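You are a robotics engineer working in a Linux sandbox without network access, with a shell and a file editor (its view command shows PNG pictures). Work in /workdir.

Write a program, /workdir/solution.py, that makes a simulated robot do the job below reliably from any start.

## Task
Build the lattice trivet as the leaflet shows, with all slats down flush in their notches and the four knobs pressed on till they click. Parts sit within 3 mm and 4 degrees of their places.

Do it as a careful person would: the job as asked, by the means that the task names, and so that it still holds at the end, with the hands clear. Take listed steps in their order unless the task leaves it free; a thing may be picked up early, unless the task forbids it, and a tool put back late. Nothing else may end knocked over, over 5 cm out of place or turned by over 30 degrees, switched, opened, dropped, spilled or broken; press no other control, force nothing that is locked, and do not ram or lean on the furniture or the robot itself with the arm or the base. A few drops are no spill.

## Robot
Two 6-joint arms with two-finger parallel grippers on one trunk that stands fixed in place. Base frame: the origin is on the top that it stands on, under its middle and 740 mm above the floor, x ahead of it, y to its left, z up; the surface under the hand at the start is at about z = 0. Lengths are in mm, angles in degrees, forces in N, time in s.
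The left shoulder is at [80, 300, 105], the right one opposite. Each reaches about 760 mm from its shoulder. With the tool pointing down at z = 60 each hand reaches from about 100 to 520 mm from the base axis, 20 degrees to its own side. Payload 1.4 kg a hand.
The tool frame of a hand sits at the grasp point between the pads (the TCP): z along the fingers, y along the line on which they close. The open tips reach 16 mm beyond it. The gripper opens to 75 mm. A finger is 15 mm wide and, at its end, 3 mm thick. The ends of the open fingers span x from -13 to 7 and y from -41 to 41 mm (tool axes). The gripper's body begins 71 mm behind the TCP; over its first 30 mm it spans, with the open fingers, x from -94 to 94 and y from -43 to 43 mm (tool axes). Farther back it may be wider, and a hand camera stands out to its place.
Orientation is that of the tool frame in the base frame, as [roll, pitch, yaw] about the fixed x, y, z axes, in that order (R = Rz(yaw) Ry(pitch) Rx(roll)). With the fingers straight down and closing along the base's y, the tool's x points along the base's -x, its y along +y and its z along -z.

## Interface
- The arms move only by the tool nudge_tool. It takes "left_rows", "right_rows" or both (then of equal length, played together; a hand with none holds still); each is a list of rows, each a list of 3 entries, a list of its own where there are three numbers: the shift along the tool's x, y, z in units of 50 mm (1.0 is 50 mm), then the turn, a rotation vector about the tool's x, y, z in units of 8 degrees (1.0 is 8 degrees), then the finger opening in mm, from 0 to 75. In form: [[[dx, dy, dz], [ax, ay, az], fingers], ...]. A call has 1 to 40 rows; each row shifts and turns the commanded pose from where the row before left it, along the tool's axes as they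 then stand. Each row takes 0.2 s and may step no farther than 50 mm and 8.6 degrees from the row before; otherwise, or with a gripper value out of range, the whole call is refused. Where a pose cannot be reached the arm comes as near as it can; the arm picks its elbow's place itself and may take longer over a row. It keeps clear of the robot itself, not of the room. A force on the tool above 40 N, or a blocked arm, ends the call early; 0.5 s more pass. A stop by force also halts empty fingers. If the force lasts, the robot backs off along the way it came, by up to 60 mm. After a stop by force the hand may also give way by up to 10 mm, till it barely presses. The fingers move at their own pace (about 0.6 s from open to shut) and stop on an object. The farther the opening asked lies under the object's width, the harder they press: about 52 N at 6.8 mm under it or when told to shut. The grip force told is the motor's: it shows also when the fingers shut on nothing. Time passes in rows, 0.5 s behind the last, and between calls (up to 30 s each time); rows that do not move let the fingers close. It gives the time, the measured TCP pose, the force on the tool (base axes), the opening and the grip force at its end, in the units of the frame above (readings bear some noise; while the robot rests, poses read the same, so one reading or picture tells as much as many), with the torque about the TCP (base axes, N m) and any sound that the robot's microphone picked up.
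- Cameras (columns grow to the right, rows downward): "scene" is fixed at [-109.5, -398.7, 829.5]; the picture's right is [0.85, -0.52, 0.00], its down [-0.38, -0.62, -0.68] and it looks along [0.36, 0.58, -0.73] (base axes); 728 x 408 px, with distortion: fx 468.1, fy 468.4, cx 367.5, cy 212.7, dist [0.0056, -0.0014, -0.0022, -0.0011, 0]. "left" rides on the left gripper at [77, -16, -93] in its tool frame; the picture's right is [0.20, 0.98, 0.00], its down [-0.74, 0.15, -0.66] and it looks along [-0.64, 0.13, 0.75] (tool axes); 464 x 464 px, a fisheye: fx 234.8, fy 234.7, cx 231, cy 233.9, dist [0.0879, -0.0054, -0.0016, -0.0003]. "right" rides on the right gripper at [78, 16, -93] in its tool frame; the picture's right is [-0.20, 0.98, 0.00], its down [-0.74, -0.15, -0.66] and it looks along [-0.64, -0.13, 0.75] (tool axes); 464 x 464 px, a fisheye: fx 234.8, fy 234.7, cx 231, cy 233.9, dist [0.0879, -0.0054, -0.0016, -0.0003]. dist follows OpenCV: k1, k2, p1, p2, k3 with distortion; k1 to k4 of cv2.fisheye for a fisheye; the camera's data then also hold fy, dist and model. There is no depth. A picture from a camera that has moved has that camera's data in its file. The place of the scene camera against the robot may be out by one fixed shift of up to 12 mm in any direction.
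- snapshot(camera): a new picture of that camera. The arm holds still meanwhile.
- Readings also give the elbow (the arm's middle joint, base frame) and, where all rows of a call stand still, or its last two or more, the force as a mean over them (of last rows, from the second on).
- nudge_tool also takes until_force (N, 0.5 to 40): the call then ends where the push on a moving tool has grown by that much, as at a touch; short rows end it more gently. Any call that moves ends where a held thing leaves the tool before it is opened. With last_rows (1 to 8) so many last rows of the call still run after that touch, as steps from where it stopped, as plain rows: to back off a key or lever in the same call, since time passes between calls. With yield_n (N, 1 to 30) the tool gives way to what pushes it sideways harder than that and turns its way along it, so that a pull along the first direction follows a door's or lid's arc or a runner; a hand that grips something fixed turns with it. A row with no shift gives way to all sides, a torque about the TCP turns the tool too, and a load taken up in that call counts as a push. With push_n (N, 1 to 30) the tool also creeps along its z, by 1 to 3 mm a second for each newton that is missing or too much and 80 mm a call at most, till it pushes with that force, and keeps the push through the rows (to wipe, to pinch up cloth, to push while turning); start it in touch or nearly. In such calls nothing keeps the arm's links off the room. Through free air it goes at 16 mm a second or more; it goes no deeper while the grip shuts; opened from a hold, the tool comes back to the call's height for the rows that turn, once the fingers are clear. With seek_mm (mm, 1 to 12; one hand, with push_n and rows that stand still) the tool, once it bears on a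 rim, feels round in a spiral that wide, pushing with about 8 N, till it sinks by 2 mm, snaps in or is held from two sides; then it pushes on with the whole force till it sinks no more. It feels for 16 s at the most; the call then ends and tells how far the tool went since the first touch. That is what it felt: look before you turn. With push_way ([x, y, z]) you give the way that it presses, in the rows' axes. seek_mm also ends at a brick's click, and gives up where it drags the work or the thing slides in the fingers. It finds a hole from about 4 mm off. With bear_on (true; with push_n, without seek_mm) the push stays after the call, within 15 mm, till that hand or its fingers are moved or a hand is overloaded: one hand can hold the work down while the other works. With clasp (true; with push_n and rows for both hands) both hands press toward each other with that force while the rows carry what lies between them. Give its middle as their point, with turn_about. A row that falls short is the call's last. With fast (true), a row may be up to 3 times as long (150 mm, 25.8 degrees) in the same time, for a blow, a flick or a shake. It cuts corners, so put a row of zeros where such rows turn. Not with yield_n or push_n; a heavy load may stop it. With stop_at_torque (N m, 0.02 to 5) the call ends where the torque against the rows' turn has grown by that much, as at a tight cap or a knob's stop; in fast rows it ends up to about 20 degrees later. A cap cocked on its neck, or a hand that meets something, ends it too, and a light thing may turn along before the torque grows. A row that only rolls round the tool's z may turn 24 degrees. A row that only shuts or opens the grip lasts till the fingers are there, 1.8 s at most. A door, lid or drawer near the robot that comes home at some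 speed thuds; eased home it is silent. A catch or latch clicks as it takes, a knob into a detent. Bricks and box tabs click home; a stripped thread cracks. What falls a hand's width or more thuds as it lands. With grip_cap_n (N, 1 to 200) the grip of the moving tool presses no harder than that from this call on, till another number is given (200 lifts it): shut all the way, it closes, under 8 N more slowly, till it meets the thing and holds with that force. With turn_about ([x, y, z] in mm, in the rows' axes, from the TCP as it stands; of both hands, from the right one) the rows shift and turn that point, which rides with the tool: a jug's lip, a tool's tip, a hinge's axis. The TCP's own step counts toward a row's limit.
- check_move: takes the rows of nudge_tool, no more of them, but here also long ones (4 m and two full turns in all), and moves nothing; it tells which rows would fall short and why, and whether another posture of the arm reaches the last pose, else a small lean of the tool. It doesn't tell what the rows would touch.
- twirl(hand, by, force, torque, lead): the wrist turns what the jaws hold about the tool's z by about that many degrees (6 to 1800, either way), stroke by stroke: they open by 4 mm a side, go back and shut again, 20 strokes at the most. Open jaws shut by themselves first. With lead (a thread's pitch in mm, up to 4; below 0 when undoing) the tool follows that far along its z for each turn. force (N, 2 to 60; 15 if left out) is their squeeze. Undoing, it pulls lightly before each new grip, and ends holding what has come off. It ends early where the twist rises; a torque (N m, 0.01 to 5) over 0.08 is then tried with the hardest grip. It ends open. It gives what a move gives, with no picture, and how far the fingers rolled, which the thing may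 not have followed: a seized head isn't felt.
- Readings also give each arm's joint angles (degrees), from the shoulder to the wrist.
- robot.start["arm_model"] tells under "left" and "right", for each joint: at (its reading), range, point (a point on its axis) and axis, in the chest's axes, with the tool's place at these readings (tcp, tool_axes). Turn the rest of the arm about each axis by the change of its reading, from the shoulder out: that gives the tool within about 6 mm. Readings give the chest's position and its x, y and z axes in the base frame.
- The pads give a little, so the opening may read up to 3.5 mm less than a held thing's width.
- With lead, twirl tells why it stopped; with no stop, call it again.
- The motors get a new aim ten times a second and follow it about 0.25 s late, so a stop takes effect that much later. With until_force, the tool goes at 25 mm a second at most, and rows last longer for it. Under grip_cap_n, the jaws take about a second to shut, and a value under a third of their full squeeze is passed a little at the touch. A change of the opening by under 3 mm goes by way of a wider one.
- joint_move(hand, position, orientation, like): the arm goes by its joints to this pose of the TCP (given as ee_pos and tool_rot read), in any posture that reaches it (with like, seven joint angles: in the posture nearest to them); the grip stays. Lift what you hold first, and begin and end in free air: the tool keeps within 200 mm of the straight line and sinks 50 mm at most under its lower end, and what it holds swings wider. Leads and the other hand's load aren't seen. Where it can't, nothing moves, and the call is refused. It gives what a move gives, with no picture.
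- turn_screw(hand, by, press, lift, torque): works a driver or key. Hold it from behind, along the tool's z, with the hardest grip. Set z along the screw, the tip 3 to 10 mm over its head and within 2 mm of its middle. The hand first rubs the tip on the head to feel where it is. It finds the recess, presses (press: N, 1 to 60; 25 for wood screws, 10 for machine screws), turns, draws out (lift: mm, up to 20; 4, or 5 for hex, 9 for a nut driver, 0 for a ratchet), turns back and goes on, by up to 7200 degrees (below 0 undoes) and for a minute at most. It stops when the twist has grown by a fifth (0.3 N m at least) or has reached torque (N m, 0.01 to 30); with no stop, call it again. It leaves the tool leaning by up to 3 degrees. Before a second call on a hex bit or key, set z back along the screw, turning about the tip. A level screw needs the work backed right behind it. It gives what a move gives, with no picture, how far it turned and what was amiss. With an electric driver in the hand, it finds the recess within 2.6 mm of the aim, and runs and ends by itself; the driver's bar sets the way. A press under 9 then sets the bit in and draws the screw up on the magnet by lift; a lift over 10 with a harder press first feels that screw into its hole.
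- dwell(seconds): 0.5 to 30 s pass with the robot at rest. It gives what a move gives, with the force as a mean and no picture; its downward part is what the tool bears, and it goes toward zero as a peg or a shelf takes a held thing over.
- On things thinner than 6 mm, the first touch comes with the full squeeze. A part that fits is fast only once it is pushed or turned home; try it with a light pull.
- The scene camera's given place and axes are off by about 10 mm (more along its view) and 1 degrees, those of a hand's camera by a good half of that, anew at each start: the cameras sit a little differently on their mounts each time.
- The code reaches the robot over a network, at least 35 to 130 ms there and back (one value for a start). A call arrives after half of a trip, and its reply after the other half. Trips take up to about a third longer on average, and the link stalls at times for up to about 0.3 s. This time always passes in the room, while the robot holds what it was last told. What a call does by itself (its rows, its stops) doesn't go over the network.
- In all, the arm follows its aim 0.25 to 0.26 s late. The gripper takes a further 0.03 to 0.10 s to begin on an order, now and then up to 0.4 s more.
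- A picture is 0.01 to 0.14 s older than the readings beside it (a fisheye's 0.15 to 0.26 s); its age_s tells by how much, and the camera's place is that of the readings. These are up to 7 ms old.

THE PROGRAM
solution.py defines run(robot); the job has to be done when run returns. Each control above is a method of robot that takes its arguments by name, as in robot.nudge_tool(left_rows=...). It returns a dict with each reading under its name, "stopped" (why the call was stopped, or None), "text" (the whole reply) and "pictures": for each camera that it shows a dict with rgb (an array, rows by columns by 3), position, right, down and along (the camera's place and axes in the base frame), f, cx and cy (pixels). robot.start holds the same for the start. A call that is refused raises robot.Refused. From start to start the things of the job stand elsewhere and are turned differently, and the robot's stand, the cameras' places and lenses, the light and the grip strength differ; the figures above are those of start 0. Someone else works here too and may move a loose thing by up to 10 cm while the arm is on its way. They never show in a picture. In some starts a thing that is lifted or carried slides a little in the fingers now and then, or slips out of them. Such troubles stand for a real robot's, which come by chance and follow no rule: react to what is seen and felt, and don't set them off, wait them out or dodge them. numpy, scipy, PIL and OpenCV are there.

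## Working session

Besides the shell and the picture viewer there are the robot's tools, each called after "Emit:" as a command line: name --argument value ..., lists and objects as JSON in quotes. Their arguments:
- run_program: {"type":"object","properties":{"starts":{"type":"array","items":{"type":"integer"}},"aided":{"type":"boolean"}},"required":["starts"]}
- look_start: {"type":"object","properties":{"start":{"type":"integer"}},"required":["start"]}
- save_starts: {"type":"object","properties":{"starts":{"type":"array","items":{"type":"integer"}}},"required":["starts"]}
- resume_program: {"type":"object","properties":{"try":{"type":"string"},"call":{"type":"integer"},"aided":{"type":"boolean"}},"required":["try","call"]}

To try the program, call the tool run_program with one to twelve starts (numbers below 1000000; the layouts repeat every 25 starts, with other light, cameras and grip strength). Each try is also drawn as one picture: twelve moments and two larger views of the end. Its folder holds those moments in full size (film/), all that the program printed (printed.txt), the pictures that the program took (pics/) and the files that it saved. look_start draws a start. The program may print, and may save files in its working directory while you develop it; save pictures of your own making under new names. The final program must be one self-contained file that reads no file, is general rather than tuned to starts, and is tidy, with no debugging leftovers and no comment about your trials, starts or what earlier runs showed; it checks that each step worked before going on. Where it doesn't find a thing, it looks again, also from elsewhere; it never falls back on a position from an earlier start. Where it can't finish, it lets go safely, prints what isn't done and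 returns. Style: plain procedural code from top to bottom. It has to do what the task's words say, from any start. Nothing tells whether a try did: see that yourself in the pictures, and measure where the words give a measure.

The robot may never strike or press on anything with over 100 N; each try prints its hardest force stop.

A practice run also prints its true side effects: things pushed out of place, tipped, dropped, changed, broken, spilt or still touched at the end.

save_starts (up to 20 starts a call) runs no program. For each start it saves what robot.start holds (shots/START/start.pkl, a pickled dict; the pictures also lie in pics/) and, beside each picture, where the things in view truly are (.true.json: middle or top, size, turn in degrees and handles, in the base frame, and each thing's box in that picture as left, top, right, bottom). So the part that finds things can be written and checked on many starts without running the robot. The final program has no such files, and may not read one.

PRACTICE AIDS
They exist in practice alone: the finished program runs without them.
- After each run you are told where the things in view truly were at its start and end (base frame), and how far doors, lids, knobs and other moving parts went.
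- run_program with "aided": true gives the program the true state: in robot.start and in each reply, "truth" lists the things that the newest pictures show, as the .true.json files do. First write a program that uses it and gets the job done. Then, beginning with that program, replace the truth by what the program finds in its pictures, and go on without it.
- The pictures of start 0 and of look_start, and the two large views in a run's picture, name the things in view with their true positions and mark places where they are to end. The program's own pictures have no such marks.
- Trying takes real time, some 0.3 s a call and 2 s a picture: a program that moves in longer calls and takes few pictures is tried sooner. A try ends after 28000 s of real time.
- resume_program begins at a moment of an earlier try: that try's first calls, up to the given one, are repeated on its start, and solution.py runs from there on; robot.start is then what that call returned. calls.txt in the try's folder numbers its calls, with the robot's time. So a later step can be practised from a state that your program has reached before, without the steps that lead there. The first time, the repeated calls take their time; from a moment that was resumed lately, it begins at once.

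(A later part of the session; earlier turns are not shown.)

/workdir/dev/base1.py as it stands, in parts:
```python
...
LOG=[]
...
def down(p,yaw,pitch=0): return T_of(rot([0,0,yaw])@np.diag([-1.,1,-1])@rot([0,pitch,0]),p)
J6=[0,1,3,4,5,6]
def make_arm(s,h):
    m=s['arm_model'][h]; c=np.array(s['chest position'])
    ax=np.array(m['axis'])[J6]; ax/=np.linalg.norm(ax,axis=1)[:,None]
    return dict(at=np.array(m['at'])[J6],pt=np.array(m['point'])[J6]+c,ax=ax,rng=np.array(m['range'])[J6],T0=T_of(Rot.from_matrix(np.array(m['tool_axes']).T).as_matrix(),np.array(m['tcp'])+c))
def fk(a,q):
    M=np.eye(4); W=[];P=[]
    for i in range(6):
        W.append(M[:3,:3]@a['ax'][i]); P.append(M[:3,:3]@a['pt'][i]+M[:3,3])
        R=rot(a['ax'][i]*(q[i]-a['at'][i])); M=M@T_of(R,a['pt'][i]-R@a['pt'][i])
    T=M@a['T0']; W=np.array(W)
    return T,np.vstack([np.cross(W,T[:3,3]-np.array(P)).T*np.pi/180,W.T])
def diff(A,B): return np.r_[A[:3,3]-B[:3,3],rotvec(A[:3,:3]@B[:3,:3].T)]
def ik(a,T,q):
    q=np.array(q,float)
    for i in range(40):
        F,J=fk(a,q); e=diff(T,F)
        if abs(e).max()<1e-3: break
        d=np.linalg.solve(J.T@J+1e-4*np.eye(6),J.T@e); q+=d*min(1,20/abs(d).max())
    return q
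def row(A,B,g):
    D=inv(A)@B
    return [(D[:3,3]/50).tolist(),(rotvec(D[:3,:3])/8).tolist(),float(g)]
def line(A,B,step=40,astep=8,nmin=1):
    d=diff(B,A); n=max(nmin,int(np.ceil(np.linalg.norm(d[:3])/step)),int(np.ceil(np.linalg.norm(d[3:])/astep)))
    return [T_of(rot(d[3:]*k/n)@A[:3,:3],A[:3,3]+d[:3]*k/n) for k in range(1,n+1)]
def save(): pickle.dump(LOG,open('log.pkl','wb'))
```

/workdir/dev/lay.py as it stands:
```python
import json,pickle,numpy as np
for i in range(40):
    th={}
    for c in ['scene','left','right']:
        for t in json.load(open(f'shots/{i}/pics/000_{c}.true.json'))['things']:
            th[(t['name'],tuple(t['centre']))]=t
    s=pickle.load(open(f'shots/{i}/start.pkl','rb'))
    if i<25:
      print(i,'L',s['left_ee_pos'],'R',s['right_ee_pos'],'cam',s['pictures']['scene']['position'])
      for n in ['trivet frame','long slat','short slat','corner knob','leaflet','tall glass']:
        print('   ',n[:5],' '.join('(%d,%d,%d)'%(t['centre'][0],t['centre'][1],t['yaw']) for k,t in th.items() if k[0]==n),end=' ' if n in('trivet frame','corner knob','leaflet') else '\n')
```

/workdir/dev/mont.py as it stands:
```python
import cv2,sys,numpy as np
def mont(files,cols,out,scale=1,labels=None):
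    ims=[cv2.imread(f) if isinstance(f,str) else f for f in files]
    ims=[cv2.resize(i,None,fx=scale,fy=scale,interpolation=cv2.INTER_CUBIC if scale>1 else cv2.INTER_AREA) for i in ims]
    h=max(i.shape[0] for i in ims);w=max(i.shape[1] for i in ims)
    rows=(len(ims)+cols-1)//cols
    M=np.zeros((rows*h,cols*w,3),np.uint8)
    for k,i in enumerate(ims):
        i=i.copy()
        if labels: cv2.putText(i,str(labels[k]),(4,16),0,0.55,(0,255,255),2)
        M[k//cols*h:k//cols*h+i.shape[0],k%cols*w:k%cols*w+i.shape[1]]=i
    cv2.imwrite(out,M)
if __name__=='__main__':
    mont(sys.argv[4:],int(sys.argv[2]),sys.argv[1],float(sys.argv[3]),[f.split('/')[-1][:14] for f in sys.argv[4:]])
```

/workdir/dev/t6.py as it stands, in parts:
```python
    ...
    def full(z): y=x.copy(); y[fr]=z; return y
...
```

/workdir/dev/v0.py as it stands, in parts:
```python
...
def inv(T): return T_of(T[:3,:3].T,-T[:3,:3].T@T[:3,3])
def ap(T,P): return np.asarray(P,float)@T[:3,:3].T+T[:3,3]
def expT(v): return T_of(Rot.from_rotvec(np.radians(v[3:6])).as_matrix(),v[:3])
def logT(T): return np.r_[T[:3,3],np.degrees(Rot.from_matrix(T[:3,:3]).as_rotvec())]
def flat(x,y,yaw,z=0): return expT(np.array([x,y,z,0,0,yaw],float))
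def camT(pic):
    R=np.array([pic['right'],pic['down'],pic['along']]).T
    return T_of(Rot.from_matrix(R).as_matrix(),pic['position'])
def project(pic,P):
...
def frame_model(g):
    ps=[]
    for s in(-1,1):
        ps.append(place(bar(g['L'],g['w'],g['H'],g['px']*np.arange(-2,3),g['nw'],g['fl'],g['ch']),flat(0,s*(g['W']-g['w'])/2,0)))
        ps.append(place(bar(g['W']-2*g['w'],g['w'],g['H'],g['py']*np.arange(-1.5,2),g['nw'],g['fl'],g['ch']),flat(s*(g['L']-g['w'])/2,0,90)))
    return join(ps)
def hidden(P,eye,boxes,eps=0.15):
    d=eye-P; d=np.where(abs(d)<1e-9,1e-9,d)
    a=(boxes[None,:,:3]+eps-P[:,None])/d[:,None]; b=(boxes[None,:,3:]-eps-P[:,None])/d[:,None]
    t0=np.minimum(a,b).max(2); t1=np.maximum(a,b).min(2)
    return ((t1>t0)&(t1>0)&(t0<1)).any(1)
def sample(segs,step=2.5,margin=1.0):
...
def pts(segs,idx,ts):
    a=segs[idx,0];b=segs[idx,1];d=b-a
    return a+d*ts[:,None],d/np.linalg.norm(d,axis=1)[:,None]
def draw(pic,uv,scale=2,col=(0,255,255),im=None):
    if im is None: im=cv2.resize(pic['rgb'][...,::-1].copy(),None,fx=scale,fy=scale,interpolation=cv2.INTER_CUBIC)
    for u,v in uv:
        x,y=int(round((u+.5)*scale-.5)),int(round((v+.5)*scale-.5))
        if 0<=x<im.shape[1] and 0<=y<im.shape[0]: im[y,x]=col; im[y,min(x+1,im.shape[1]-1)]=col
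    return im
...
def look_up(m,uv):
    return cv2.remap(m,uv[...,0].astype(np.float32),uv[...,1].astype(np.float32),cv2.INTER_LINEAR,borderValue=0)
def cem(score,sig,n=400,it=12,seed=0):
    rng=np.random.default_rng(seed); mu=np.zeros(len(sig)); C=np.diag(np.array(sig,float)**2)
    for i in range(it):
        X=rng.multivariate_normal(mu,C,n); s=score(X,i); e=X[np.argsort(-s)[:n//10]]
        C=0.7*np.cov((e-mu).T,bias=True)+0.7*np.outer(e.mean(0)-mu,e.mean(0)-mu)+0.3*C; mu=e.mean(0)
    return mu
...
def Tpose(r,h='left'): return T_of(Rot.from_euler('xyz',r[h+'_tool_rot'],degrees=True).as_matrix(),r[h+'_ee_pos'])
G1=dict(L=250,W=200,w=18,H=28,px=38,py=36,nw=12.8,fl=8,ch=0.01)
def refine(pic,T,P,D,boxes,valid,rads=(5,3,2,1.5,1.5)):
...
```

View /workdir/dev/a.png

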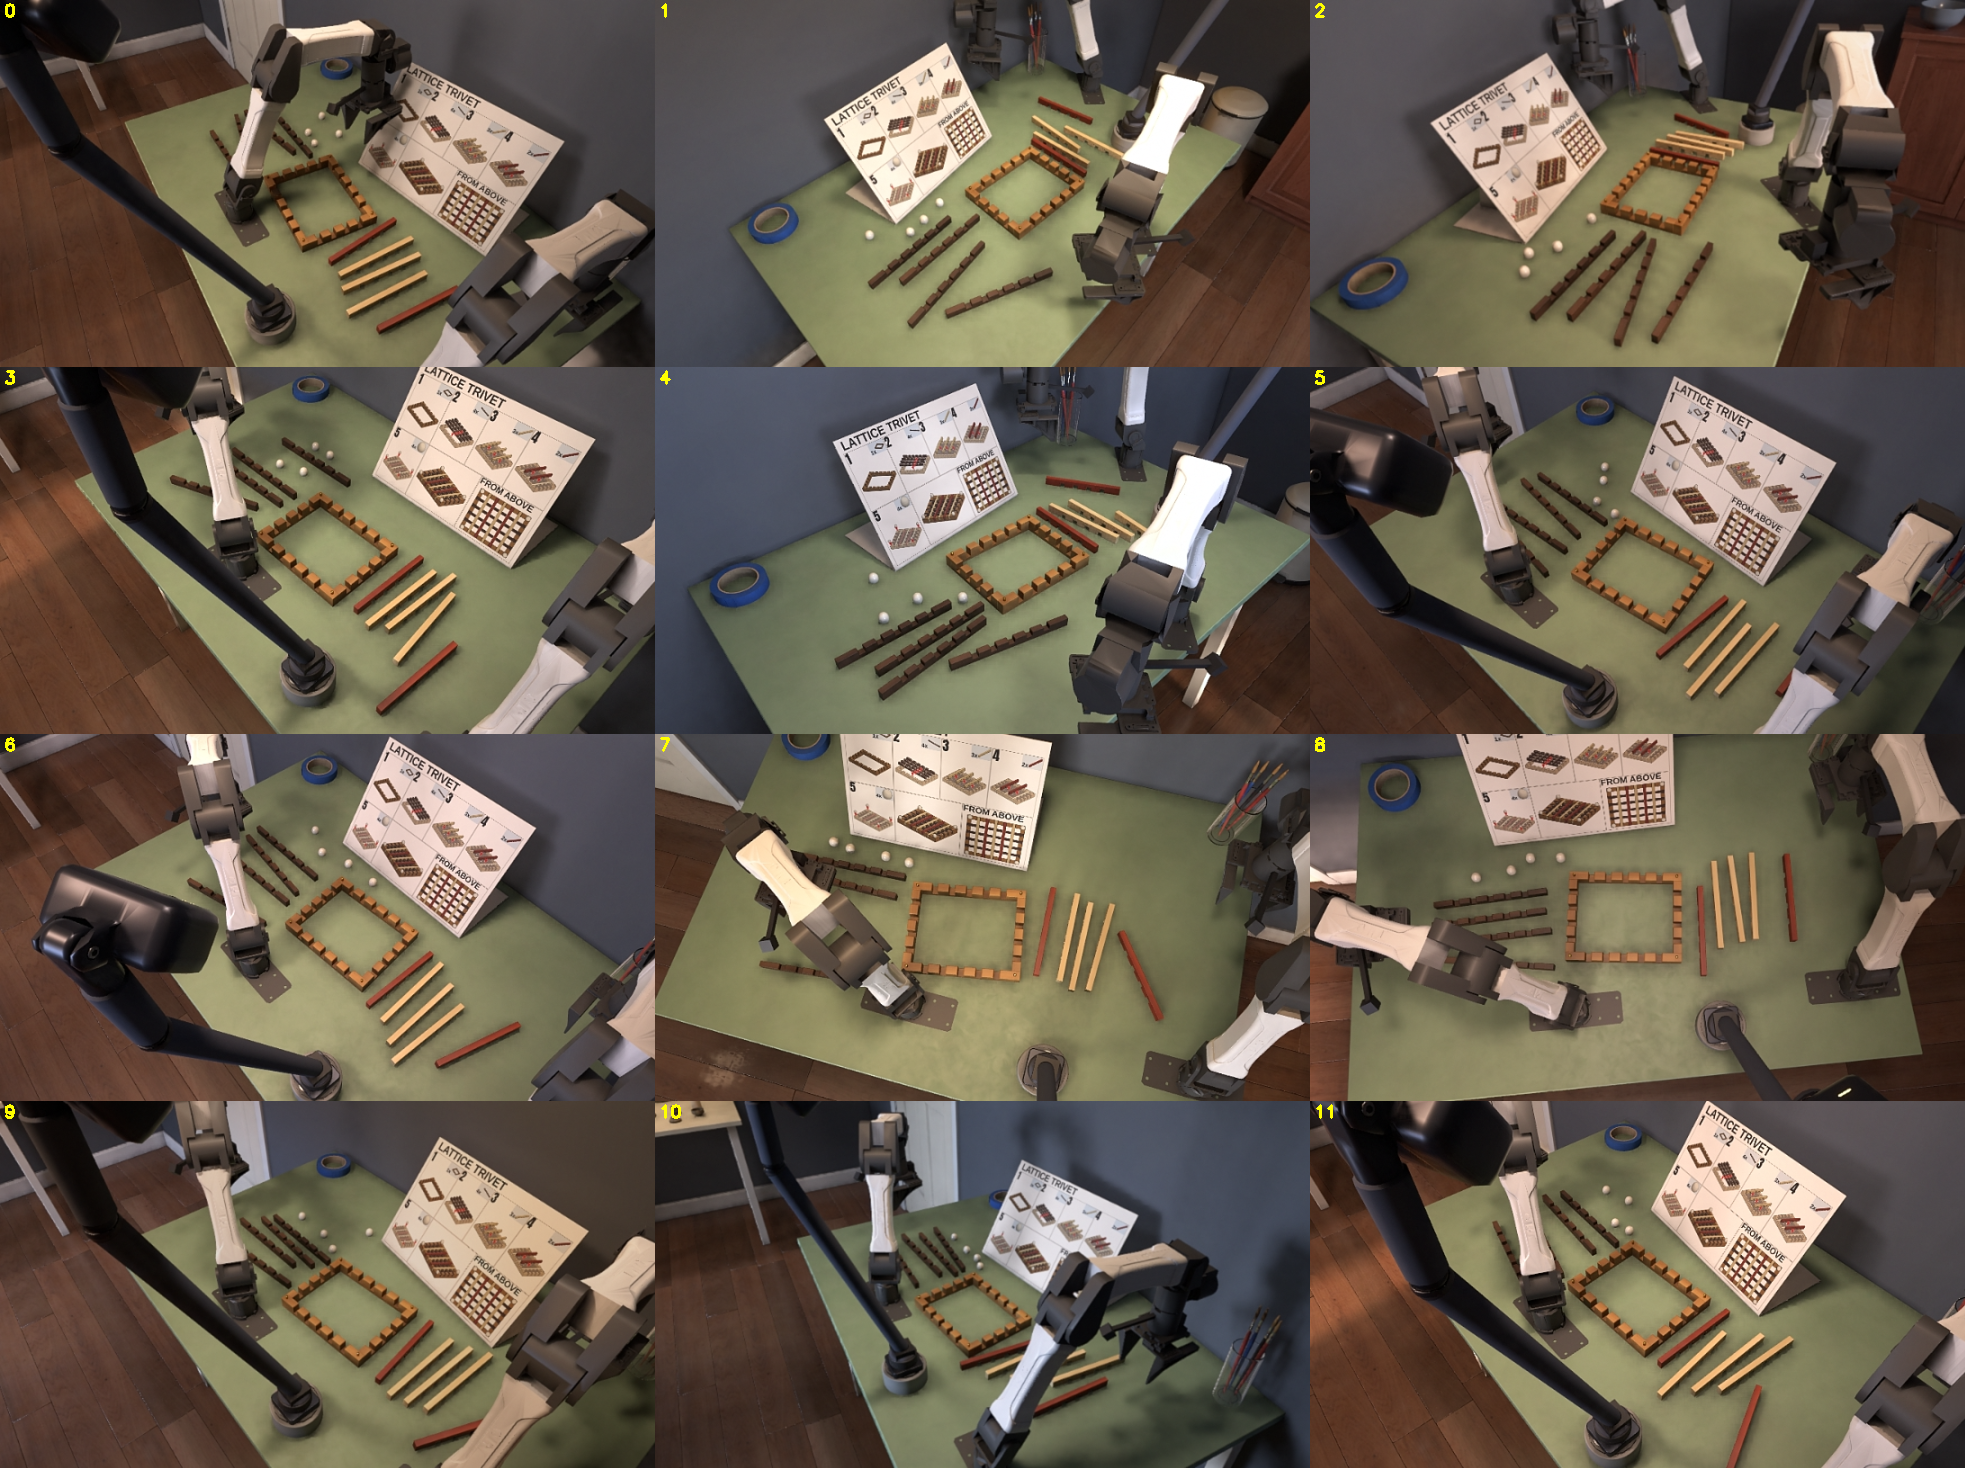

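```bash
cd /workdir; python3 dev/lay.py
```

```text
0 L [397.6, 294.3, 128.4] R [397.1, -293.9, 125.6] cam [-109.5 -398.7  829.5]
    trive (246,233,-95)     long  (111,503,-90) (175,542,-104) (259,546,-80) (313,512,-90)
    short (238,-76,-3) (272,66,6) (272,12,-1) (272,-138,-4) (258,-28,-5)
    corne (435,531,125) (434,429,57) (359,482,67) (349,429,111)     leafl (548,110,-80)     tall  (618,-279,-70)
1 L [167.2, 535.4, 122.2] R [386.5, -221.0, 128.8] cam [403.1 931.5 800.9]
    trive (322,195,-137)     long  (394,498,-157) (508,470,-126) (530,378,-132) (600,384,-131)
    short (108,6,-43) (219,68,-48) (208,34,-45) (170,-158,-40) (214,-39,-52)
    corne (712,337,34) (613,330,47) (583,291,44) (548,235,52)     leafl      tall  
2 L [200.0, 626.6, 114.5] R [387.6, -219.8, 127.1] cam [593.7 996.  621.7]
    trive (344,180,-132)     long  (398,487,-134) (481,457,-121) (521,406,-137) (583,384,-137)
    short (140,-15,-39) (243,56,-43) (212,16,-41) (129,-105,-60) (177,3,-45)
    corne (683,353,28) (672,302,52) (612,300,62) (528,231,35)     leafl      tall  
3 L [188.3, 629.8, 111.6] R [397.7, -295.4, 124.8] cam [-230.5 -330.4  836.2]
    trive (235,223,-87)     long  (140,540,-66) (230,521,-85) (278,521,-87) (407,467,-86)
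    short (241,-68,8) (266,54,1) (256,10,0) (153,-129,-1) (280,-23,-1)
    corne (449,514,80) (332,520,90) (454,460,120) (359,454,107)     leafl      tall  (618,-279,-70)
4 L [203.5, 625.5, 113.8] R [298.9, -242.6, 127.2] cam [ 374.5 1045.1  758.6]
    trive (375,175,-137)     long  (381,410,-149) (517,452,-131) (530,410,-134) (601,403,-138)
    short (70,54,-51) (262,47,-48) (220,17,-39) (209,-154,-12) (177,3,-45)
    corne (636,367,22) (685,253,48) (578,308,41) (485,299,26)     leafl      tall  
5 L [190.5, 627.4, 111.6] R [397.8, -294.2, 125.5] cam [-163.7 -302.2  881.1]
    trive (283,131,-81)     long  (146,410,-96) (196,429,-86) (270,439,-96) (328,423,-89)
    short (269,-165,0) (252,-40,-5) (270,-86,2) (350,-249,1) (230,-127,1)
    corne (469,444,99) (431,409,92) (366,367,76) (366,304,98)     leafl      tall  (618,-379,-70)
6 L [187.9, 629.5, 111.5] R [397.3, -294.4, 124.9] cam [-136.3 -218.4  939.9]
    trive (289,221,-84)     long  (107,492,-74) (214,512,-85) (271,521,-94) (327,529,-88)
    short (239,-77,-3) (286,52,-1) (283,11,3) (300,-160,-16) (260,-36,1)
    corne (442,543,76) (429,387,56) (402,466,59) (433,298,120)     leafl      tall  (618,-279,-70)
7 L [158.5, 539.2, 124.6] R [398.0, -294.4, 125.9] cam [ -36.    85.1 1088.2]
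    trive (242,227,-80)     long  (72,507,-84) (196,507,-108) (278,522,-90) (324,517,-88)
    short (281,-63,-3) (286,60,2) (286,7,1) (243,-157,35) (273,-23,0)
    corne (373,580,88) (366,537,95) (368,451,85) (367,395,90)     leafl      tall  (618,-279,-70)
8 L [187.4, 630.0, 117.1] R [398.2, -294.7, 125.0] cam [ -26.9  164.9 1089.8]
    trive (254,177,-96)     long  (177,462,-99) (237,465,-89) (280,475,-87) (326,471,-88)
    short (276,-112,-6) (208,12,-4) (264,-30,-3) (265,-194,-4) (273,-73,0)
    corne (380,504,86) (415,380,114) (390,424,90) (409,311,125)     leafl      tall  (618,-329,-70)
9 L [188.6, 630.6, 110.0] R [398.0, -295.0, 124.7] cam [-195.5 -359.4  788.2]
    trive (249,136,-85)     long  (171,410,-83) (234,461,-88) (277,428,-92) (313,412,-90)
    short (292,-159,-1) (265,-35,9) (259,-87,2) (217,-231,-22) (273,-123,0)
    corne (378,491,86) (477,309,127) (376,386,69) (354,322,105)     leafl      tall  (618,-379,-70)
10 L [189.6, 629.8, 116.9] R [397.5, -294.5, 126.3] cam [-217.3 -791.3  882. ]
    trive (235,132,-80)     long  (151,432,-91) (217,448,-84) (264,429,-87) (307,441,-93)
    short (385,-178,-3) (225,-37,-3) (265,-79,3) (300,-224,0) (309,-125,-2)
    corne (352,495,119) (355,410,106) (363,355,90) (351,313,87)     leafl      tall  (618,-379,-70)
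11 L [188.2, 630.4, 118.2] R [397.5, -294.6, 125.9] cam [-220.3 -318.3  850. ]
    trive (249,230,-87)     long  (94,516,-103) (183,506,-105) (265,525,-95) (317,509,-92)
    short (314,-60,-4) (266,66,1) (218,22,6) (185,-139,24) (273,-23,0)
    corne (423,571,60) (442,497,95) (359,450,64) (368,405,88)     leafl      tall  (618,-279,-70)
12 L [188.2, 628.7, 114.5] R [398.0, -295.4, 125.2] cam [-347.8 -379.4  678.3]
    trive (237,242,-93)     long  (145,545,-109) (220,534,-92) (281,550,-91) (318,515,-87)
    short (266,-62,1) (306,62,2) (298,23,-4) (200,-137,-28) (238,-23,-3)
    corne (441,572,80) (381,522,95) (359,468,80) (377,382,101)     leafl      tall  (618,-279,-70)
13 L [398.0, 294.0, 129.3] R [308.0, -294.0, 180.2] cam [389.7 942.8 699.5]
    trive (335,194,-127)     long  (457,491,-104) (531,416,-135) (549,384,-136) (612,381,-139)
    short (103,10,-46) (237,53,-43) (223,15,-44) (149,-149,-73) (190,-23,-45)
    corne (728,277,59) (642,297,52) (646,217,12) (546,162,31)     leafl      tall  
14 L [188.5, 630.1, 111.2] R [397.4, -294.2, 124.9] cam [-175.9 -501.5  645.7]
    trive (244,172,-88)     long  (153,467,-104) (235,473,-91) (269,462,-90) (314,451,-95)
    short (343,-119,-7) (233,19,1) (267,-41,1) (345,-203,16) (263,-74,2)
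    corne (486,467,73) (364,463,99) (359,409,98) (363,350,90)     leafl      tall  (618,-329,-70)
15 L [193.3, 627.9, 112.6] R [397.5, -294.9, 124.9] cam [-109.2 -542.2  651. ]
    trive (242,129,-94)     long  (169,415,-91) (228,403,-84) (269,412,-90) (297,444,-90)
    short (256,-173,4) (293,-32,-5) (236,-82,-7) (267,-234,-7) (259,-125,-1)
    corne (366,459,92) (368,411,118) (370,368,89) (342,329,92)     leafl      tall  (618,-379,-70)
16 L [206.8, 622.6, 112.7] R [387.6, -218.9, 126.6] cam [686.6 979.8 629.4]
    trive (365,179,-133)     long  (490,438,-131) (390,461,-137) (543,390,-144) (606,357,-134)
    short (217,-106,-41) (256,46,-44) (229,13,-47) (169,-157,-57) (175,9,-51)
    corne (684,375,40) (638,330,38) (581,277,32) (557,243,53)     leafl      tall  
17 L [188.6, 629.7, 111.4] R [397.5, -293.9, 125.0] cam [-121.9 -239.8  950.2]
    trive (242,228,-90)     long  (116,527,-87) (207,530,-89) (255,523,-94) (292,512,-90)
    short (345,-62,-4) (241,72,3) (183,23,-5) (187,-140,-18) (273,-23,0)
    corne (384,594,66) (412,534,81) (330,470,85) (331,392,93)     leafl      tall  (618,-279,-70)
18 L [162.9, 536.4, 122.8] R [397.1, -295.4, 126.2] cam [-145.9 -376.7  823.6]
    trive (245,128,-86)     long  (162,442,-96) (219,427,-93) (266,436,-90) (302,439,-90)
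    short (304,-176,2) (273,-38,5) (290,-90,-1) (175,-225,0) (308,-131,-6)
    corne (382,482,90) (406,401,108) (352,360,107) (401,281,113)     leafl      tall  (618,-379,-70)
19 L [158.7, 536.9, 123.3] R [397.3, -294.3, 124.9] cam [  43.2  -98.8 1042.8]
    trive (271,173,-95)     long  (132,462,-87) (199,466,-86) (271,465,-86) (326,498,-90)
    short (336,-117,-3) (258,1,2) (279,-43,-2) (269,-180,-18) (314,-80,3)
    corne (400,545,80) (414,383,70) (374,424,89) (439,342,91)     leafl      tall  (618,-329,-70)
20 L [397.3, 294.4, 126.4] R [307.8, -294.1, 178.6] cam [ 167.2  380.4 1090.5]
    trive (387,161,-135)     long  (325,434,-107) (411,380,-138) (527,420,-135) (670,280,-135)
    short (123,-7,-53) (159,140,-47) (228,15,-49) (160,-129,-43) (179,-2,-45)
    corne (716,241,58) (643,168,66) (601,145,51) (568,278,56)     leafl      tall  
21 L [397.3, 294.6, 117.4] R [397.9, -293.9, 125.2] cam [ -34.5 -349.   893.5]
    trive (296,124,-92)     long  (149,314,-87) (210,448,-98) (271,403,-95) (328,397,-91)
    short (253,-165,1) (307,-34,-4) (291,-80,5) (229,-236,-22) (244,-128,-1)
    corne (415,478,115) (399,416,78) (401,342,77) (394,295,77)     leafl (540,188,-89)     tall  
22 L [187.9, 628.1, 113.9] R [387.6, -218.5, 125.7] cam [312.1 882.  829.8]
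    trive (343,202,-131)     long  (380,481,-118) (527,424,-137) (485,455,-137) (575,408,-129)
    short (147,-14,-48) (210,93,-48) (234,10,-43) (132,-89,-63) (185,6,-49)
    corne (713,313,57) (504,268,55) (581,308,8) (542,239,31)     leafl      tall  (240,-422,-115)
23 L [396.8, 294.1, 118.8] R [299.0, -243.0, 126.8] cam [-692.4 -150.8  806.3]
    trive (327,196,-140)     long  (477,452,-131) (507,408,-138) (581,409,-135) (622,269,-133)
    short (185,-58,-42) (204,84,-47) (208,34,-45) (146,-136,-28) (141,36,-45)
    corne (659,366,62) (497,269,14) (577,339,18) (552,291,33)     leafl      tall  
24 L [175.2, 532.3, 120.5] R [308.1, -294.9, 179.8] cam [669.6 900.  704.3]
    trive (372,172,-136)     long  (347,410,-121) (525,469,-126) (552,400,-129) (609,373,-137)
    short (144,-40,-45) (262,55,-40) (184,62,-48) (117,-126,-14) (191,-36,-47)
    corne (729,310,6) (660,270,28) (608,316,39) (549,254,29)     leafl      tall  
```

```bash
cd /workdir; cat > dev/t7.py <<'E'
import sys; sys.path.insert(0,'dev')
from v0 import *; from mont import mont
import time
st=int(sys.argv[1])
L=pickle.load(open('runs/008_start%d/log.pkl'%st,'rb'))
S=L[0][1]; F=[t for t in S['truth'] if t['name']=='trivet frame'][0]
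snaps=[r for t,r in L if t=='s' and 'left' in r['pictures']]
pics=[r['pictures']['left'] for r in snaps]
stack=np.array([p['rgb'] for p in pics]).astype(np.float32)
fm=(np.percentile(stack.max(3),90,axis=0)<80)|(stack.std(0).max(2)<8); fm=cv2.dilate(fm.astype(np.uint8),np.ones((7,7)))>0
valid=(~fm).astype(np.float32)
segs,boxes=frame_model(G1); idx,ts=sample(segs,2); P,D=pts(segs,idx,ts)
g=np.mgrid[-135:136:3.,-110:111:3.].reshape(2,-1).T
top=np.c_[g,np.full(len(g),27.5)]
ins=((top[:,None]>boxes[None,:,:3])&(top[:,None]<boxes[None,:,3:])).all(2).any(1)
out_=[];ims=[]
for k,pic in enumerate(pics):
    T0=inv(camT(pic))@flat(F['centre'][0],F['centre'][1],F['yaw'])
    f=pic['rgb'].astype(np.float32)+4; r=np.log(f[...,0]/f[...,1]); b=np.log(f[...,2]/f[...,1])
    tab=np.median(r[(b<-.25)&(r<.15)&(valid>0)])
    r=r-tab
    m=(((r>0.22)&(r<0.7)).astype(np.float32)*2-1)*valid
    eye=inv(T0)[:3,3]
    ring=(abs(g[:,0])>95)|(abs(g[:,1])>70)
    d=top-eye; gp=top+d*(-27.5/d[:,2:]); out=ring&~hidden(gp,eye,boxes)
    Q=np.vstack([top[ins],top[out]])[::2]; w=np.r_[np.ones(ins.sum()),-np.ones(out.sum())*.5][::2]
    Qc=ap(T0,Q); ms=[cv2.GaussianBlur(m,(0,0),s) for s in (5,3,1.5)]
    def score(X,i):
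        R=Rot.from_rotvec(np.radians(X[:,3:])).as_matrix()
        uv=project(pic,np.einsum('nij,kj->nki',R,Qc)+X[:,None,:3])
        return look_up(ms[min(2,i//5)],uv)@w
    T=expT(cem(score,[8,8,8,3,3,3],it=16))@T0
    T,med,n=refine(pic,T,P,D,boxes,valid)
    print(k,round(tab,2),logT(T0@inv(T)),round(med,2),n)
    out_.append((snaps[k]['read'],camT(pic),T,med,n))
    v=~hidden(P,inv(T)[:3,3],boxes); ims.append(draw(pic,project(pic,ap(T,P[v])),1))
pickle.dump((S,F,out_),open('dev/tour%d.pkl'%st,'wb'))
mont(ims[:12],4,'dev/a%d.png'%st)
E
for s in 0 5 22; do python3 dev/t7.py $s; echo; done
```

```text
0 -0.01 [-0.91 -3.07 15.05  0.47  3.43 -1.84] 0.18 1255
1 -0.02 [ 0.2  -4.44 13.97  0.42  3.89 -1.64] 0.19 1178
2 -0.02 [ 2.09 -4.9  14.64  1.08  3.6  -1.41] 0.18 977
3 -0.02 [ 2.09 -5.94 10.38  1.09  2.6  -2.29] 0.15 1267
4 -0.02 [ 2.69 -5.21 11.34  0.91  2.41 -2.24] 0.16 1335
5 -0.02 [-0.48 -0.19 12.05  0.68  3.44 -1.86] 0.19 1311
6 -0.02 [ 0.3  -2.28 10.41  1.6   2.47 -3.49] 0.19 958
7 -0.02 [-1.03 -1.68 14.31  0.32  3.6  -1.78] 0.18 1582
8 -0.02 [-1.48 -4.61 12.84  1.59  3.28 -2.63] 0.13 750
9 -0.03 [ 1.07 -3.77 18.97  0.47  3.99 -1.49] 0.16 499
10 -0.03 [ 0.71 -4.27 13.87  0.07  3.92 -1.52] 0.15 1086
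11 -0.03 [ 0.73 -4.13 13.74  0.1   3.91 -1.52] 0.14 1085
12 -0.02 [ 0.78 -7.54  4.8   1.05  1.38 -3.24] 0.2 1035
13 -0.03 [-1.1  -3.28  9.51  0.93  3.99 -1.85] 0.12 772
14 -0.02 [ 3.22 -8.09  9.27  1.15  2.93 -2.16] 0.17 998

0 0.03 [ 6.26 -0.77 11.43  2.25 -0.26  1.74] 0.19 1359
1 0.03 [ 0.59 -6.25  5.79  0.95 -1.78 -1.66] 0.19 1394
2 0.03 [ 8.58 -1.21  9.61  2.72 -0.47  1.08] 0.24 1242
3 0.03 [ 8.6  -1.19  7.98  2.31 -1.17 -0.03] 0.17 1553
4 0.03 [12.72  7.12 10.89  3.26 -3.77  0.24] 0.3 775
5 0.04 [ 6.27 -6.45  5.38  2.06 -2.27 -1.  ] 0.18 1588
6 0.04 [-2.36 -2.84 11.14 -0.14  0.84  2.42] 0.16 1178
7 0.03 [ 0.85  3.83 11.07  1.84  0.23  1.24] 0.2 1815
8 0.03 [-1.48  0.12 11.03  0.92  0.51  2.08] 0.19 1128
9 0.03 [ 4.49 -1.36  7.55  1.78 -1.73 -0.49] 0.18 1727
10 0.03 [ 3.26  4.2  12.1   2.07  0.43  1.53] 0.23 1770
11 0.03 [-2.01  0.57 12.66  0.44  1.02  2.5 ] 0.16 1043
12 0.03 [-3.52 -1.83 18.   -1.43  0.98  3.23] 0.17 1079
13 0.04 [-1.15  1.76 16.12 -0.49  1.52  2.81] 0.23 1780
14 0.04 [ 4.81  2.33 11.39  1.91 -0.06  1.51] 0.19 1148
15 0.04 [-0.87  1.11 12.08  0.66  0.8   2.36] 0.21 1132
16 0.04 [-4.2   1.21 16.42 -0.77  1.7   2.59] 0.21 1679
17 0.03 [ 2.01  2.63  9.78  2.09 -0.56  0.99] 0.15 1144
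18 0.04 [-1.87  1.78 15.96 -0.24  1.44  2.46] 0.18 1557
19 0.04 [ 9.64 -4.59  6.45  2.28 -1.85 -0.48] 0.16 1049
20 0.04 [ 0.13  2.55 10.74  1.6   0.16  1.65] 0.2 1258
21 0.04 [-1.76  0.93 14.49 -0.19  1.32  2.37] 0.17 1350

0 0.03 [ 9.65 -2.91 10.93  1.45 -2.82 -0.24] 0.28 1732
1 0.03 [12.88 -0.92 11.98  2.71 -1.86  1.74] 0.25 1460
2 0.04 [12.32 -0.   11.27  2.27 -1.99  1.43] 0.24 2014
3 0.04 [12.7  -3.65  9.29  2.18 -3.03  0.55] 0.27 1621
4 0.05 [-18.86  22.41  10.76   9.09   5.7    6.7 ] 0.43 730
5 0.04 [ 4.37  1.98 11.27  1.82 -0.84  2.2 ] 0.24 1655
6 0.05 [ 1.75 -1.31 10.01  1.49 -0.64  2.97] 0.26 1332
7 0.04 [ 7.94  2.47 12.68  2.14 -1.08  2.28] 0.28 1906
8 0.05 [-11.6   -0.99  -1.57   1.49   4.3    3.36] 0.33 822
9 0.04 [ 5.46 -3.55 15.01 -0.03 -0.85  3.4 ] 0.28 1531
10 0.05 [ 6.   -5.32 12.28 -0.2  -1.28  3.49] 0.25 965
11 0.05 [ 5.81 -3.35 15.94 -0.51 -0.94  3.24] 0.29 1611
12 0.05 [ 6.21 -1.64 14.34  0.28 -0.73  3.01] 0.27 1906
13 0.05 [ 6.25 -3.5  13.98 -0.22 -0.9   3.1 ] 0.26 1875
14 0.05 [ 5.45 -3.67 13.71  0.12 -0.75  3.03] 0.26 1903
15 0.05 [ 6.19 -2.63 12.49  0.42 -0.72  3.09] 0.26 1591
16 0.04 [13.35 -2.02  9.48  2.67 -2.32  1.2 ] 0.27 1439
17 0.04 [13.22 -3.2   9.82  2.84 -2.26  1.36] 0.25 1186
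18 0.04 [10.79 -2.59 11.08  2.81 -2.42  1.12] 0.25 1138
19 0.05 [ 6.27 -4.85 14.25 -0.46 -1.45  3.26] 0.24 1655
20 0.04 [ 8.14  3.06 12.15  2.19 -2.32  1.6 ] 0.26 1905
21 0.04 [ 7.4  -1.84 15.4   1.22 -0.71  3.49] 0.29 1617
```

```bash
cd /workdir; cat > dev/t8.py <<'E'
import sys; sys.path.insert(0,'dev')
from v0 import *
from base1 import make_arm,fk,ik,J6,rot,diff
for st in(0,5,22):
    S,F,O=pickle.load(open('dev/tour%d.pkl'%st,'rb')); O=[o for o in O if o[3]<.31 and o[4]>700 and not(st==5 and o[3]>.29)]
    A=make_arm(S,'left'); X0=inv(Tpose(S))@camT(S['pictures']['left'])
    qs=[np.array(o[0]['left_joint angles'])[J6] for o in O]
    print('fk-read',np.array([diff(fk(A,q)[0],Tpose(o[0])) for q,o in zip(qs,O)]).std(0), np.array([diff(fk(A,q)[0],Tpose(o[0])) for q,o in zip(qs,O)]).mean(0))
    Rd=[o[1]@inv(X0) for o in O]
    qs=[ik(A,T,q) for T,q in zip(Rd,qs)]
    def lever(q):
        T,J=fk(A,q); return J[2]/5   # dz/dq
    def model(x,q,mode):
        dq=x[:6].copy()
        if 's' in mode: dq=dq+x[15:21]*lever(q)
        if 'g' in mode: dq=dq+x[21:27]*(q-np.mean(qs,0))/57
        if 'b' in mode: B=expT(np.r_[0,0,x[27],x[28],x[29],0])
        else: B=np.eye(4)
        return B@fk(A,q+dq)[0]@X0@expT(x[6:12])
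    for mode in['','s','g','sg','sgb']:
        def res(x,pri=True):
            Fp=flat(F['centre'][0]+x[12],F['centre'][1]+x[13],F['yaw']+x[14]); r=[]
            for q,o in zip(qs,O):
                C=model(x,q,mode); Ct=Fp@inv(o[2]); tip=inv(X0)
                r.append(diff(C@tip,Ct@tip)*[1,1,1,3,3,3])
            if not pri: return np.array(r)/[1,1,1,3,3,3]
            return np.r_[np.concatenate(r),x[:6]/3*.5,x[6:9]/10*.5,x[9:12]/1*.5,x[12:15]/.4,x[15:27]/2*.5,x[27:]/1]
        x=least_squares(res,np.zeros(30)).x
        print(st,mode,'rms',res(x,0).std(0),'dq',x[:6],'X',x[6:12],'F',x[12:15]); 
        if mode: print('      sag',x[15:21],'gain',x[21:27],x[27:])
E
python3 dev/t8.py
```

```text
fk-read [0.25 0.15 0.25 0.06 0.05 0.05] [ 0.01  0.25 -0.19  0.01  0.02  0.02]
0  rms [1.19 1.09 1.25 0.32 0.3  0.21] dq [-1.17  0.48  0.3   0.34 -1.55  2.86] X [ 4.25 -4.9  11.24 -0.3   0.28 -0.31] F [ 0.23 -0.39  0.98]
0 s rms [1.2  1.05 0.88 0.23 0.31 0.21] dq [-1.08 -1.25 -0.55  0.33 -1.53  2.64] X [ 3.84 -5.91 11.06 -0.1   0.3  -0.24] F [ 0.24 -0.27  0.6 ]
      sag [-0.   -1.26 -1.05 -1.22 -0.5   0.14] gain [0. 0. 0. 0. 0. 0.] [0. 0. 0.]
0 g rms [1.26 0.93 1.07 0.26 0.29 0.22] dq [-0.78 -0.24  1.01  0.29 -1.65  2.67] X [ 3.44 -5.19 11.78 -0.4   0.31 -0.23] F [ 0.09 -0.14  0.33]
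      sag [ 0.  0.  0. -0. -0.  0.] gain [ 0.45  0.04 -0.9  -2.79 -0.09  0.11] [0. 0. 0.]
0 sg rms [1.22 0.92 0.86 0.22 0.29 0.22] dq [-0.81 -2.23  0.58  0.35 -1.55  2.65] X [ 3.74 -5.41 11.79 -0.16  0.33 -0.22] F [ 0.12 -0.16  0.39]
      sag [-0.   -2.   -0.13 -0.86 -0.52  1.56] gain [ 0.43 -0.99 -0.55 -1.91  0.09  0.09] [0. 0. 0.]
0 sgb rms [1.22 0.87 0.81 0.2  0.31 0.21] dq [-1.1  -1.62  0.87  0.2  -1.76  2.56] X [ 3.51 -4.7  11.02 -0.12  0.31 -0.21] F [ 0.03 -0.17  0.51]
      sag [ 0.   -1.82  0.19 -1.15 -0.35  1.26] gain [ 0.2  -0.79 -0.39 -1.55  0.02  0.08] [ 0.06 -0.16 -0.34]
fk-read [0.22 0.18 0.15 0.03 0.04 0.06] [-0.1   0.04 -0.06 -0.    0.02 -0.02]
5  rms [1.08 1.69 1.27 0.16 0.24 0.19] dq [-1.41  1.37 -0.93  2.37 -0.25 -1.19] X [-2.51 -2.87  9.82 -0.53 -0.3  -0.02] F [-1.77  1.08  1.02]
5 s rms [0.86 1.77 0.71 0.16 0.28 0.19] dq [-1.38  2.76 -3.23  3.15 -0.17 -1.23] X [-2.33 -5.04 11.76 -0.54 -0.39 -0.1 ] F [-1.29  0.74  0.94]
      sag [ 0.    1.24 -1.69 -0.25  0.69 -0.13] gain [0. 0. 0. 0. 0. 0.] [0. 0. 0.]
5 g rms [0.62 0.88 0.74 0.15 0.26 0.31] dq [-1.27  1.69 -1.09  2.35 -0.2  -1.3 ] X [-3.05 -1.53 10.09 -0.54 -0.42 -0.09] F [-0.57  0.24  0.74]
      sag [-0.  0.  0. -0. -0.  0.] gain [-1.63 -0.95  0.3  -0.4  -0.45  0.23] [0. 0. 0.]
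5 sg rms [0.49 0.89 0.73 0.15 0.25 0.3 ] dq [-1.28  2.87 -3.23  2.73 -0.2  -1.31] X [-3.07 -2.87 11.47 -0.59 -0.43 -0.1 ] F [-0.54  0.22  0.75]
      sag [ 0.    1.31 -2.1   1.12  0.38 -0.32] gain [-1.59  0.23  0.21 -0.43 -0.86  0.22] [0. 0. 0.]
5 sgb rms [0.5  0.81 0.48 0.21 0.15 0.26] dq [-1.73  1.96 -1.57  1.59 -0.65 -1.56] X [-3.34 -1.65 10.86 -0.5  -0.41 -0.04] F [-0.46  0.11  0.92]
      sag [ 0.    1.52 -1.86  0.53  1.1  -0.24] gain [-1.38  0.21 -0.04 -0.07 -0.68  0.17] [-0.12  0.84  0.43]
fk-read [0.2  0.17 0.17 0.05 0.05 0.03] [ 0.05 -0.02 -0.08  0.01  0.    0.01]
22  rms [0.98 2.07 1.19 0.16 0.23 0.21] dq [-0.18  1.54 -1.53  1.92  0.59 -2.33] X [ 3.16 -4.14 11.22  0.51 -0.45 -0.15] F [-1.51  0.47  0.26]
22 s rms [0.8  2.11 0.86 0.21 0.17 0.21] dq [-0.16  2.55 -3.7   2.29  0.61 -2.36] X [ 3.19 -5.33 12.27  0.53 -0.49 -0.18] F [-1.22  0.38  0.2 ]
      sag [ 0.    0.99 -2.06  0.28  0.47  0.23] gain [0. 0. 0. 0. 0. 0.] [0. 0. 0.]
22 g rms [0.56 1.04 0.93 0.21 0.17 0.39] dq [-0.09  1.71 -1.45  1.74  0.61 -2.12] X [ 3.06 -2.36 11.46  0.51 -0.46 -0.19] F [-0.49  0.09  0.4 ]
      sag [ 0. -0. -0.  0. -0.  0.] gain [-1.68 -1.37  0.12 -0.57 -0.16  0.14] [0. 0. 0.]
22 sg rms [0.51 1.05 0.86 0.2  0.17 0.39] dq [-0.1   1.68 -2.55  1.72  0.61 -2.12] X [ 3.02 -2.48 11.5   0.54 -0.45 -0.17] F [-0.48  0.08  0.4 ]
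      sag [-0.   -0.02 -1.29  0.66 -0.19  0.01] gain [-1.69 -1.03  0.13 -0.2  -0.06  0.13] [0. 0. 0.]
22 sgb rms [0.5  0.96 0.59 0.23 0.18 0.34] dq [-0.59  1.55 -1.65  0.87  0.08 -2.36] X [ 2.92 -2.32 11.44  0.67 -0.43 -0.12] F [-0.43  0.02  0.62]
      sag [ 0.    0.66 -1.39  0.31 -0.09  0.02] gain [-1.49 -0.95 -0.09  0.07  0.17  0.09] [0.02 0.74 0.33]
```

```bash
cd /workdir; python3 - <<'E'
import sys; sys.path.insert(0,'dev')
from mont import mont
import glob
fs=sorted(glob.glob('runs/008_start5/pics/*left.png'))[1:4]+sorted(glob.glob('runs/008_start22/pics/*left.png'))[1:4]+sorted(glob.glob('runs/008_start0/pics/*right.png'))[1:4]+sorted(glob.glob('runs/005_start0/pics/*left.png'))[-5:-2]
mont(fs,3,'dev/a.png',1.0)
E
```

```text
(no output)
```

View /workdir/dev/a.png

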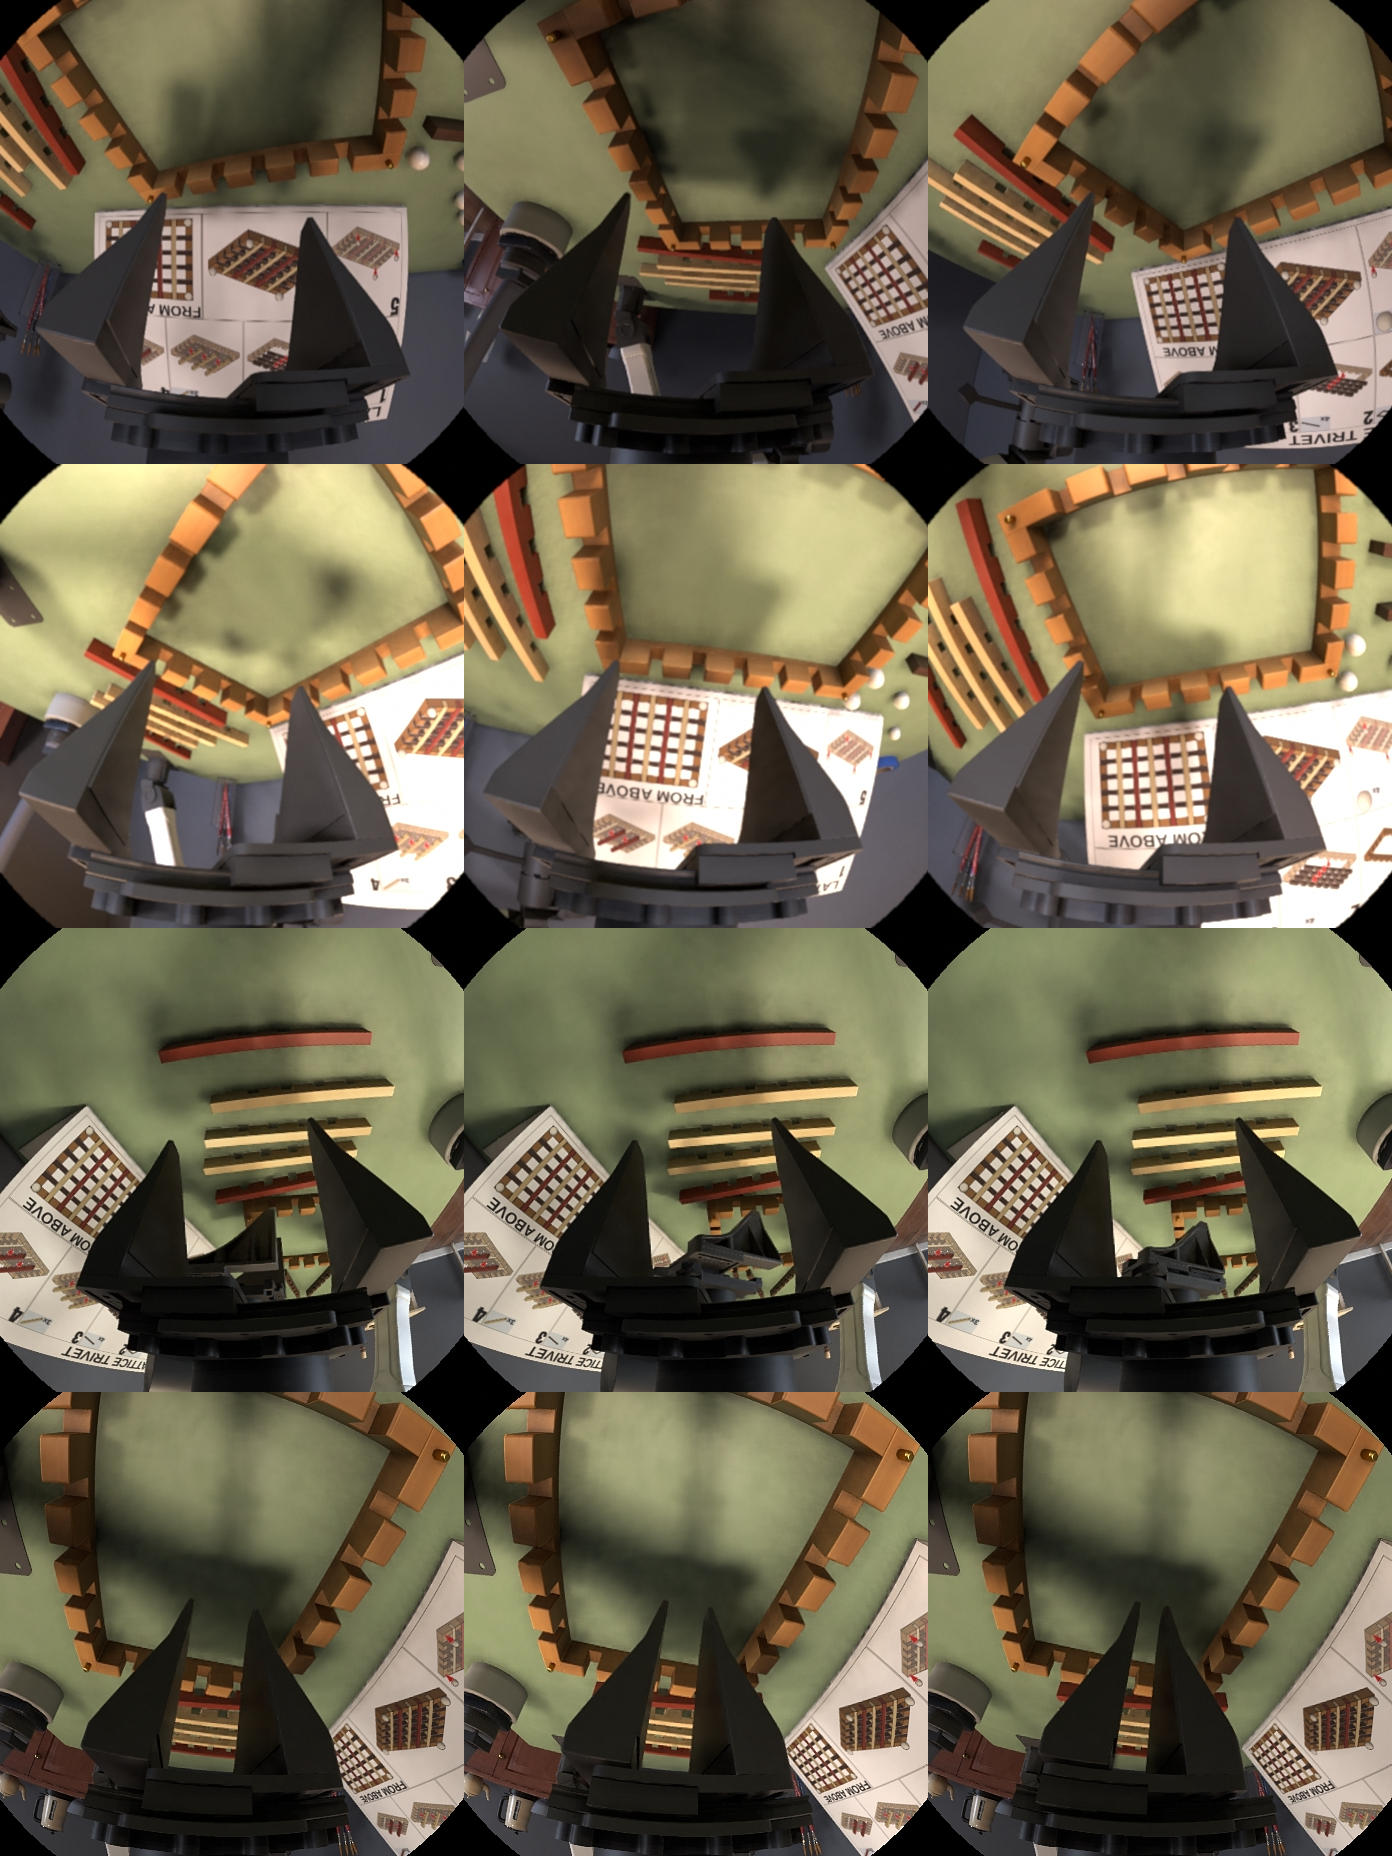

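```bash
cd /workdir; cp dev/base1.py solution.py; cat >> solution.py <<'E'
def run(robot):
  try: main(robot)
  finally: save()
def main(robot):
    r=robot.start; LOG.append(('start',r)); h='left'; A=make_arm(r,h)
    C={h:Tpose(r,h)}
    def play(Ts,tag=None):
        for k in range(0,len(Ts),38):
            rows=[]
            for T in Ts[k:k+38]: rows.append(row(C[h],T,40)); C[h]=T
            r=robot.nudge_tool(**{h+'_rows':rows})
        r['cmd']=C[h].copy(); LOG.append((tag,r)); return r
    T=down([300,200,70],-70)
    play(line(C[h],down([300,280,130],-30))+line(down([300,280,130],-30),T)+[T]*5)
    q0=ik(A,T,np.array(LOG[-1][1]['left_joint angles'])[J6])
    for grp in([0,3,5],[1,4],[2]):
        m=np.zeros(6); m[grp]=1
        for s in list(np.arange(1,15)*.12)+list(1.68-np.arange(1,29)*.12)+list(-1.68+np.arange(1,22)*.12)+[0]:
            play([fk(A,q0+m*s)[0]],(tuple(grp),s))
        r=robot.dwell(seconds=3); r['cmd']=C[h].copy(); LOG.append(((tuple(grp),0),r))
E
```

```text
(no output)
```

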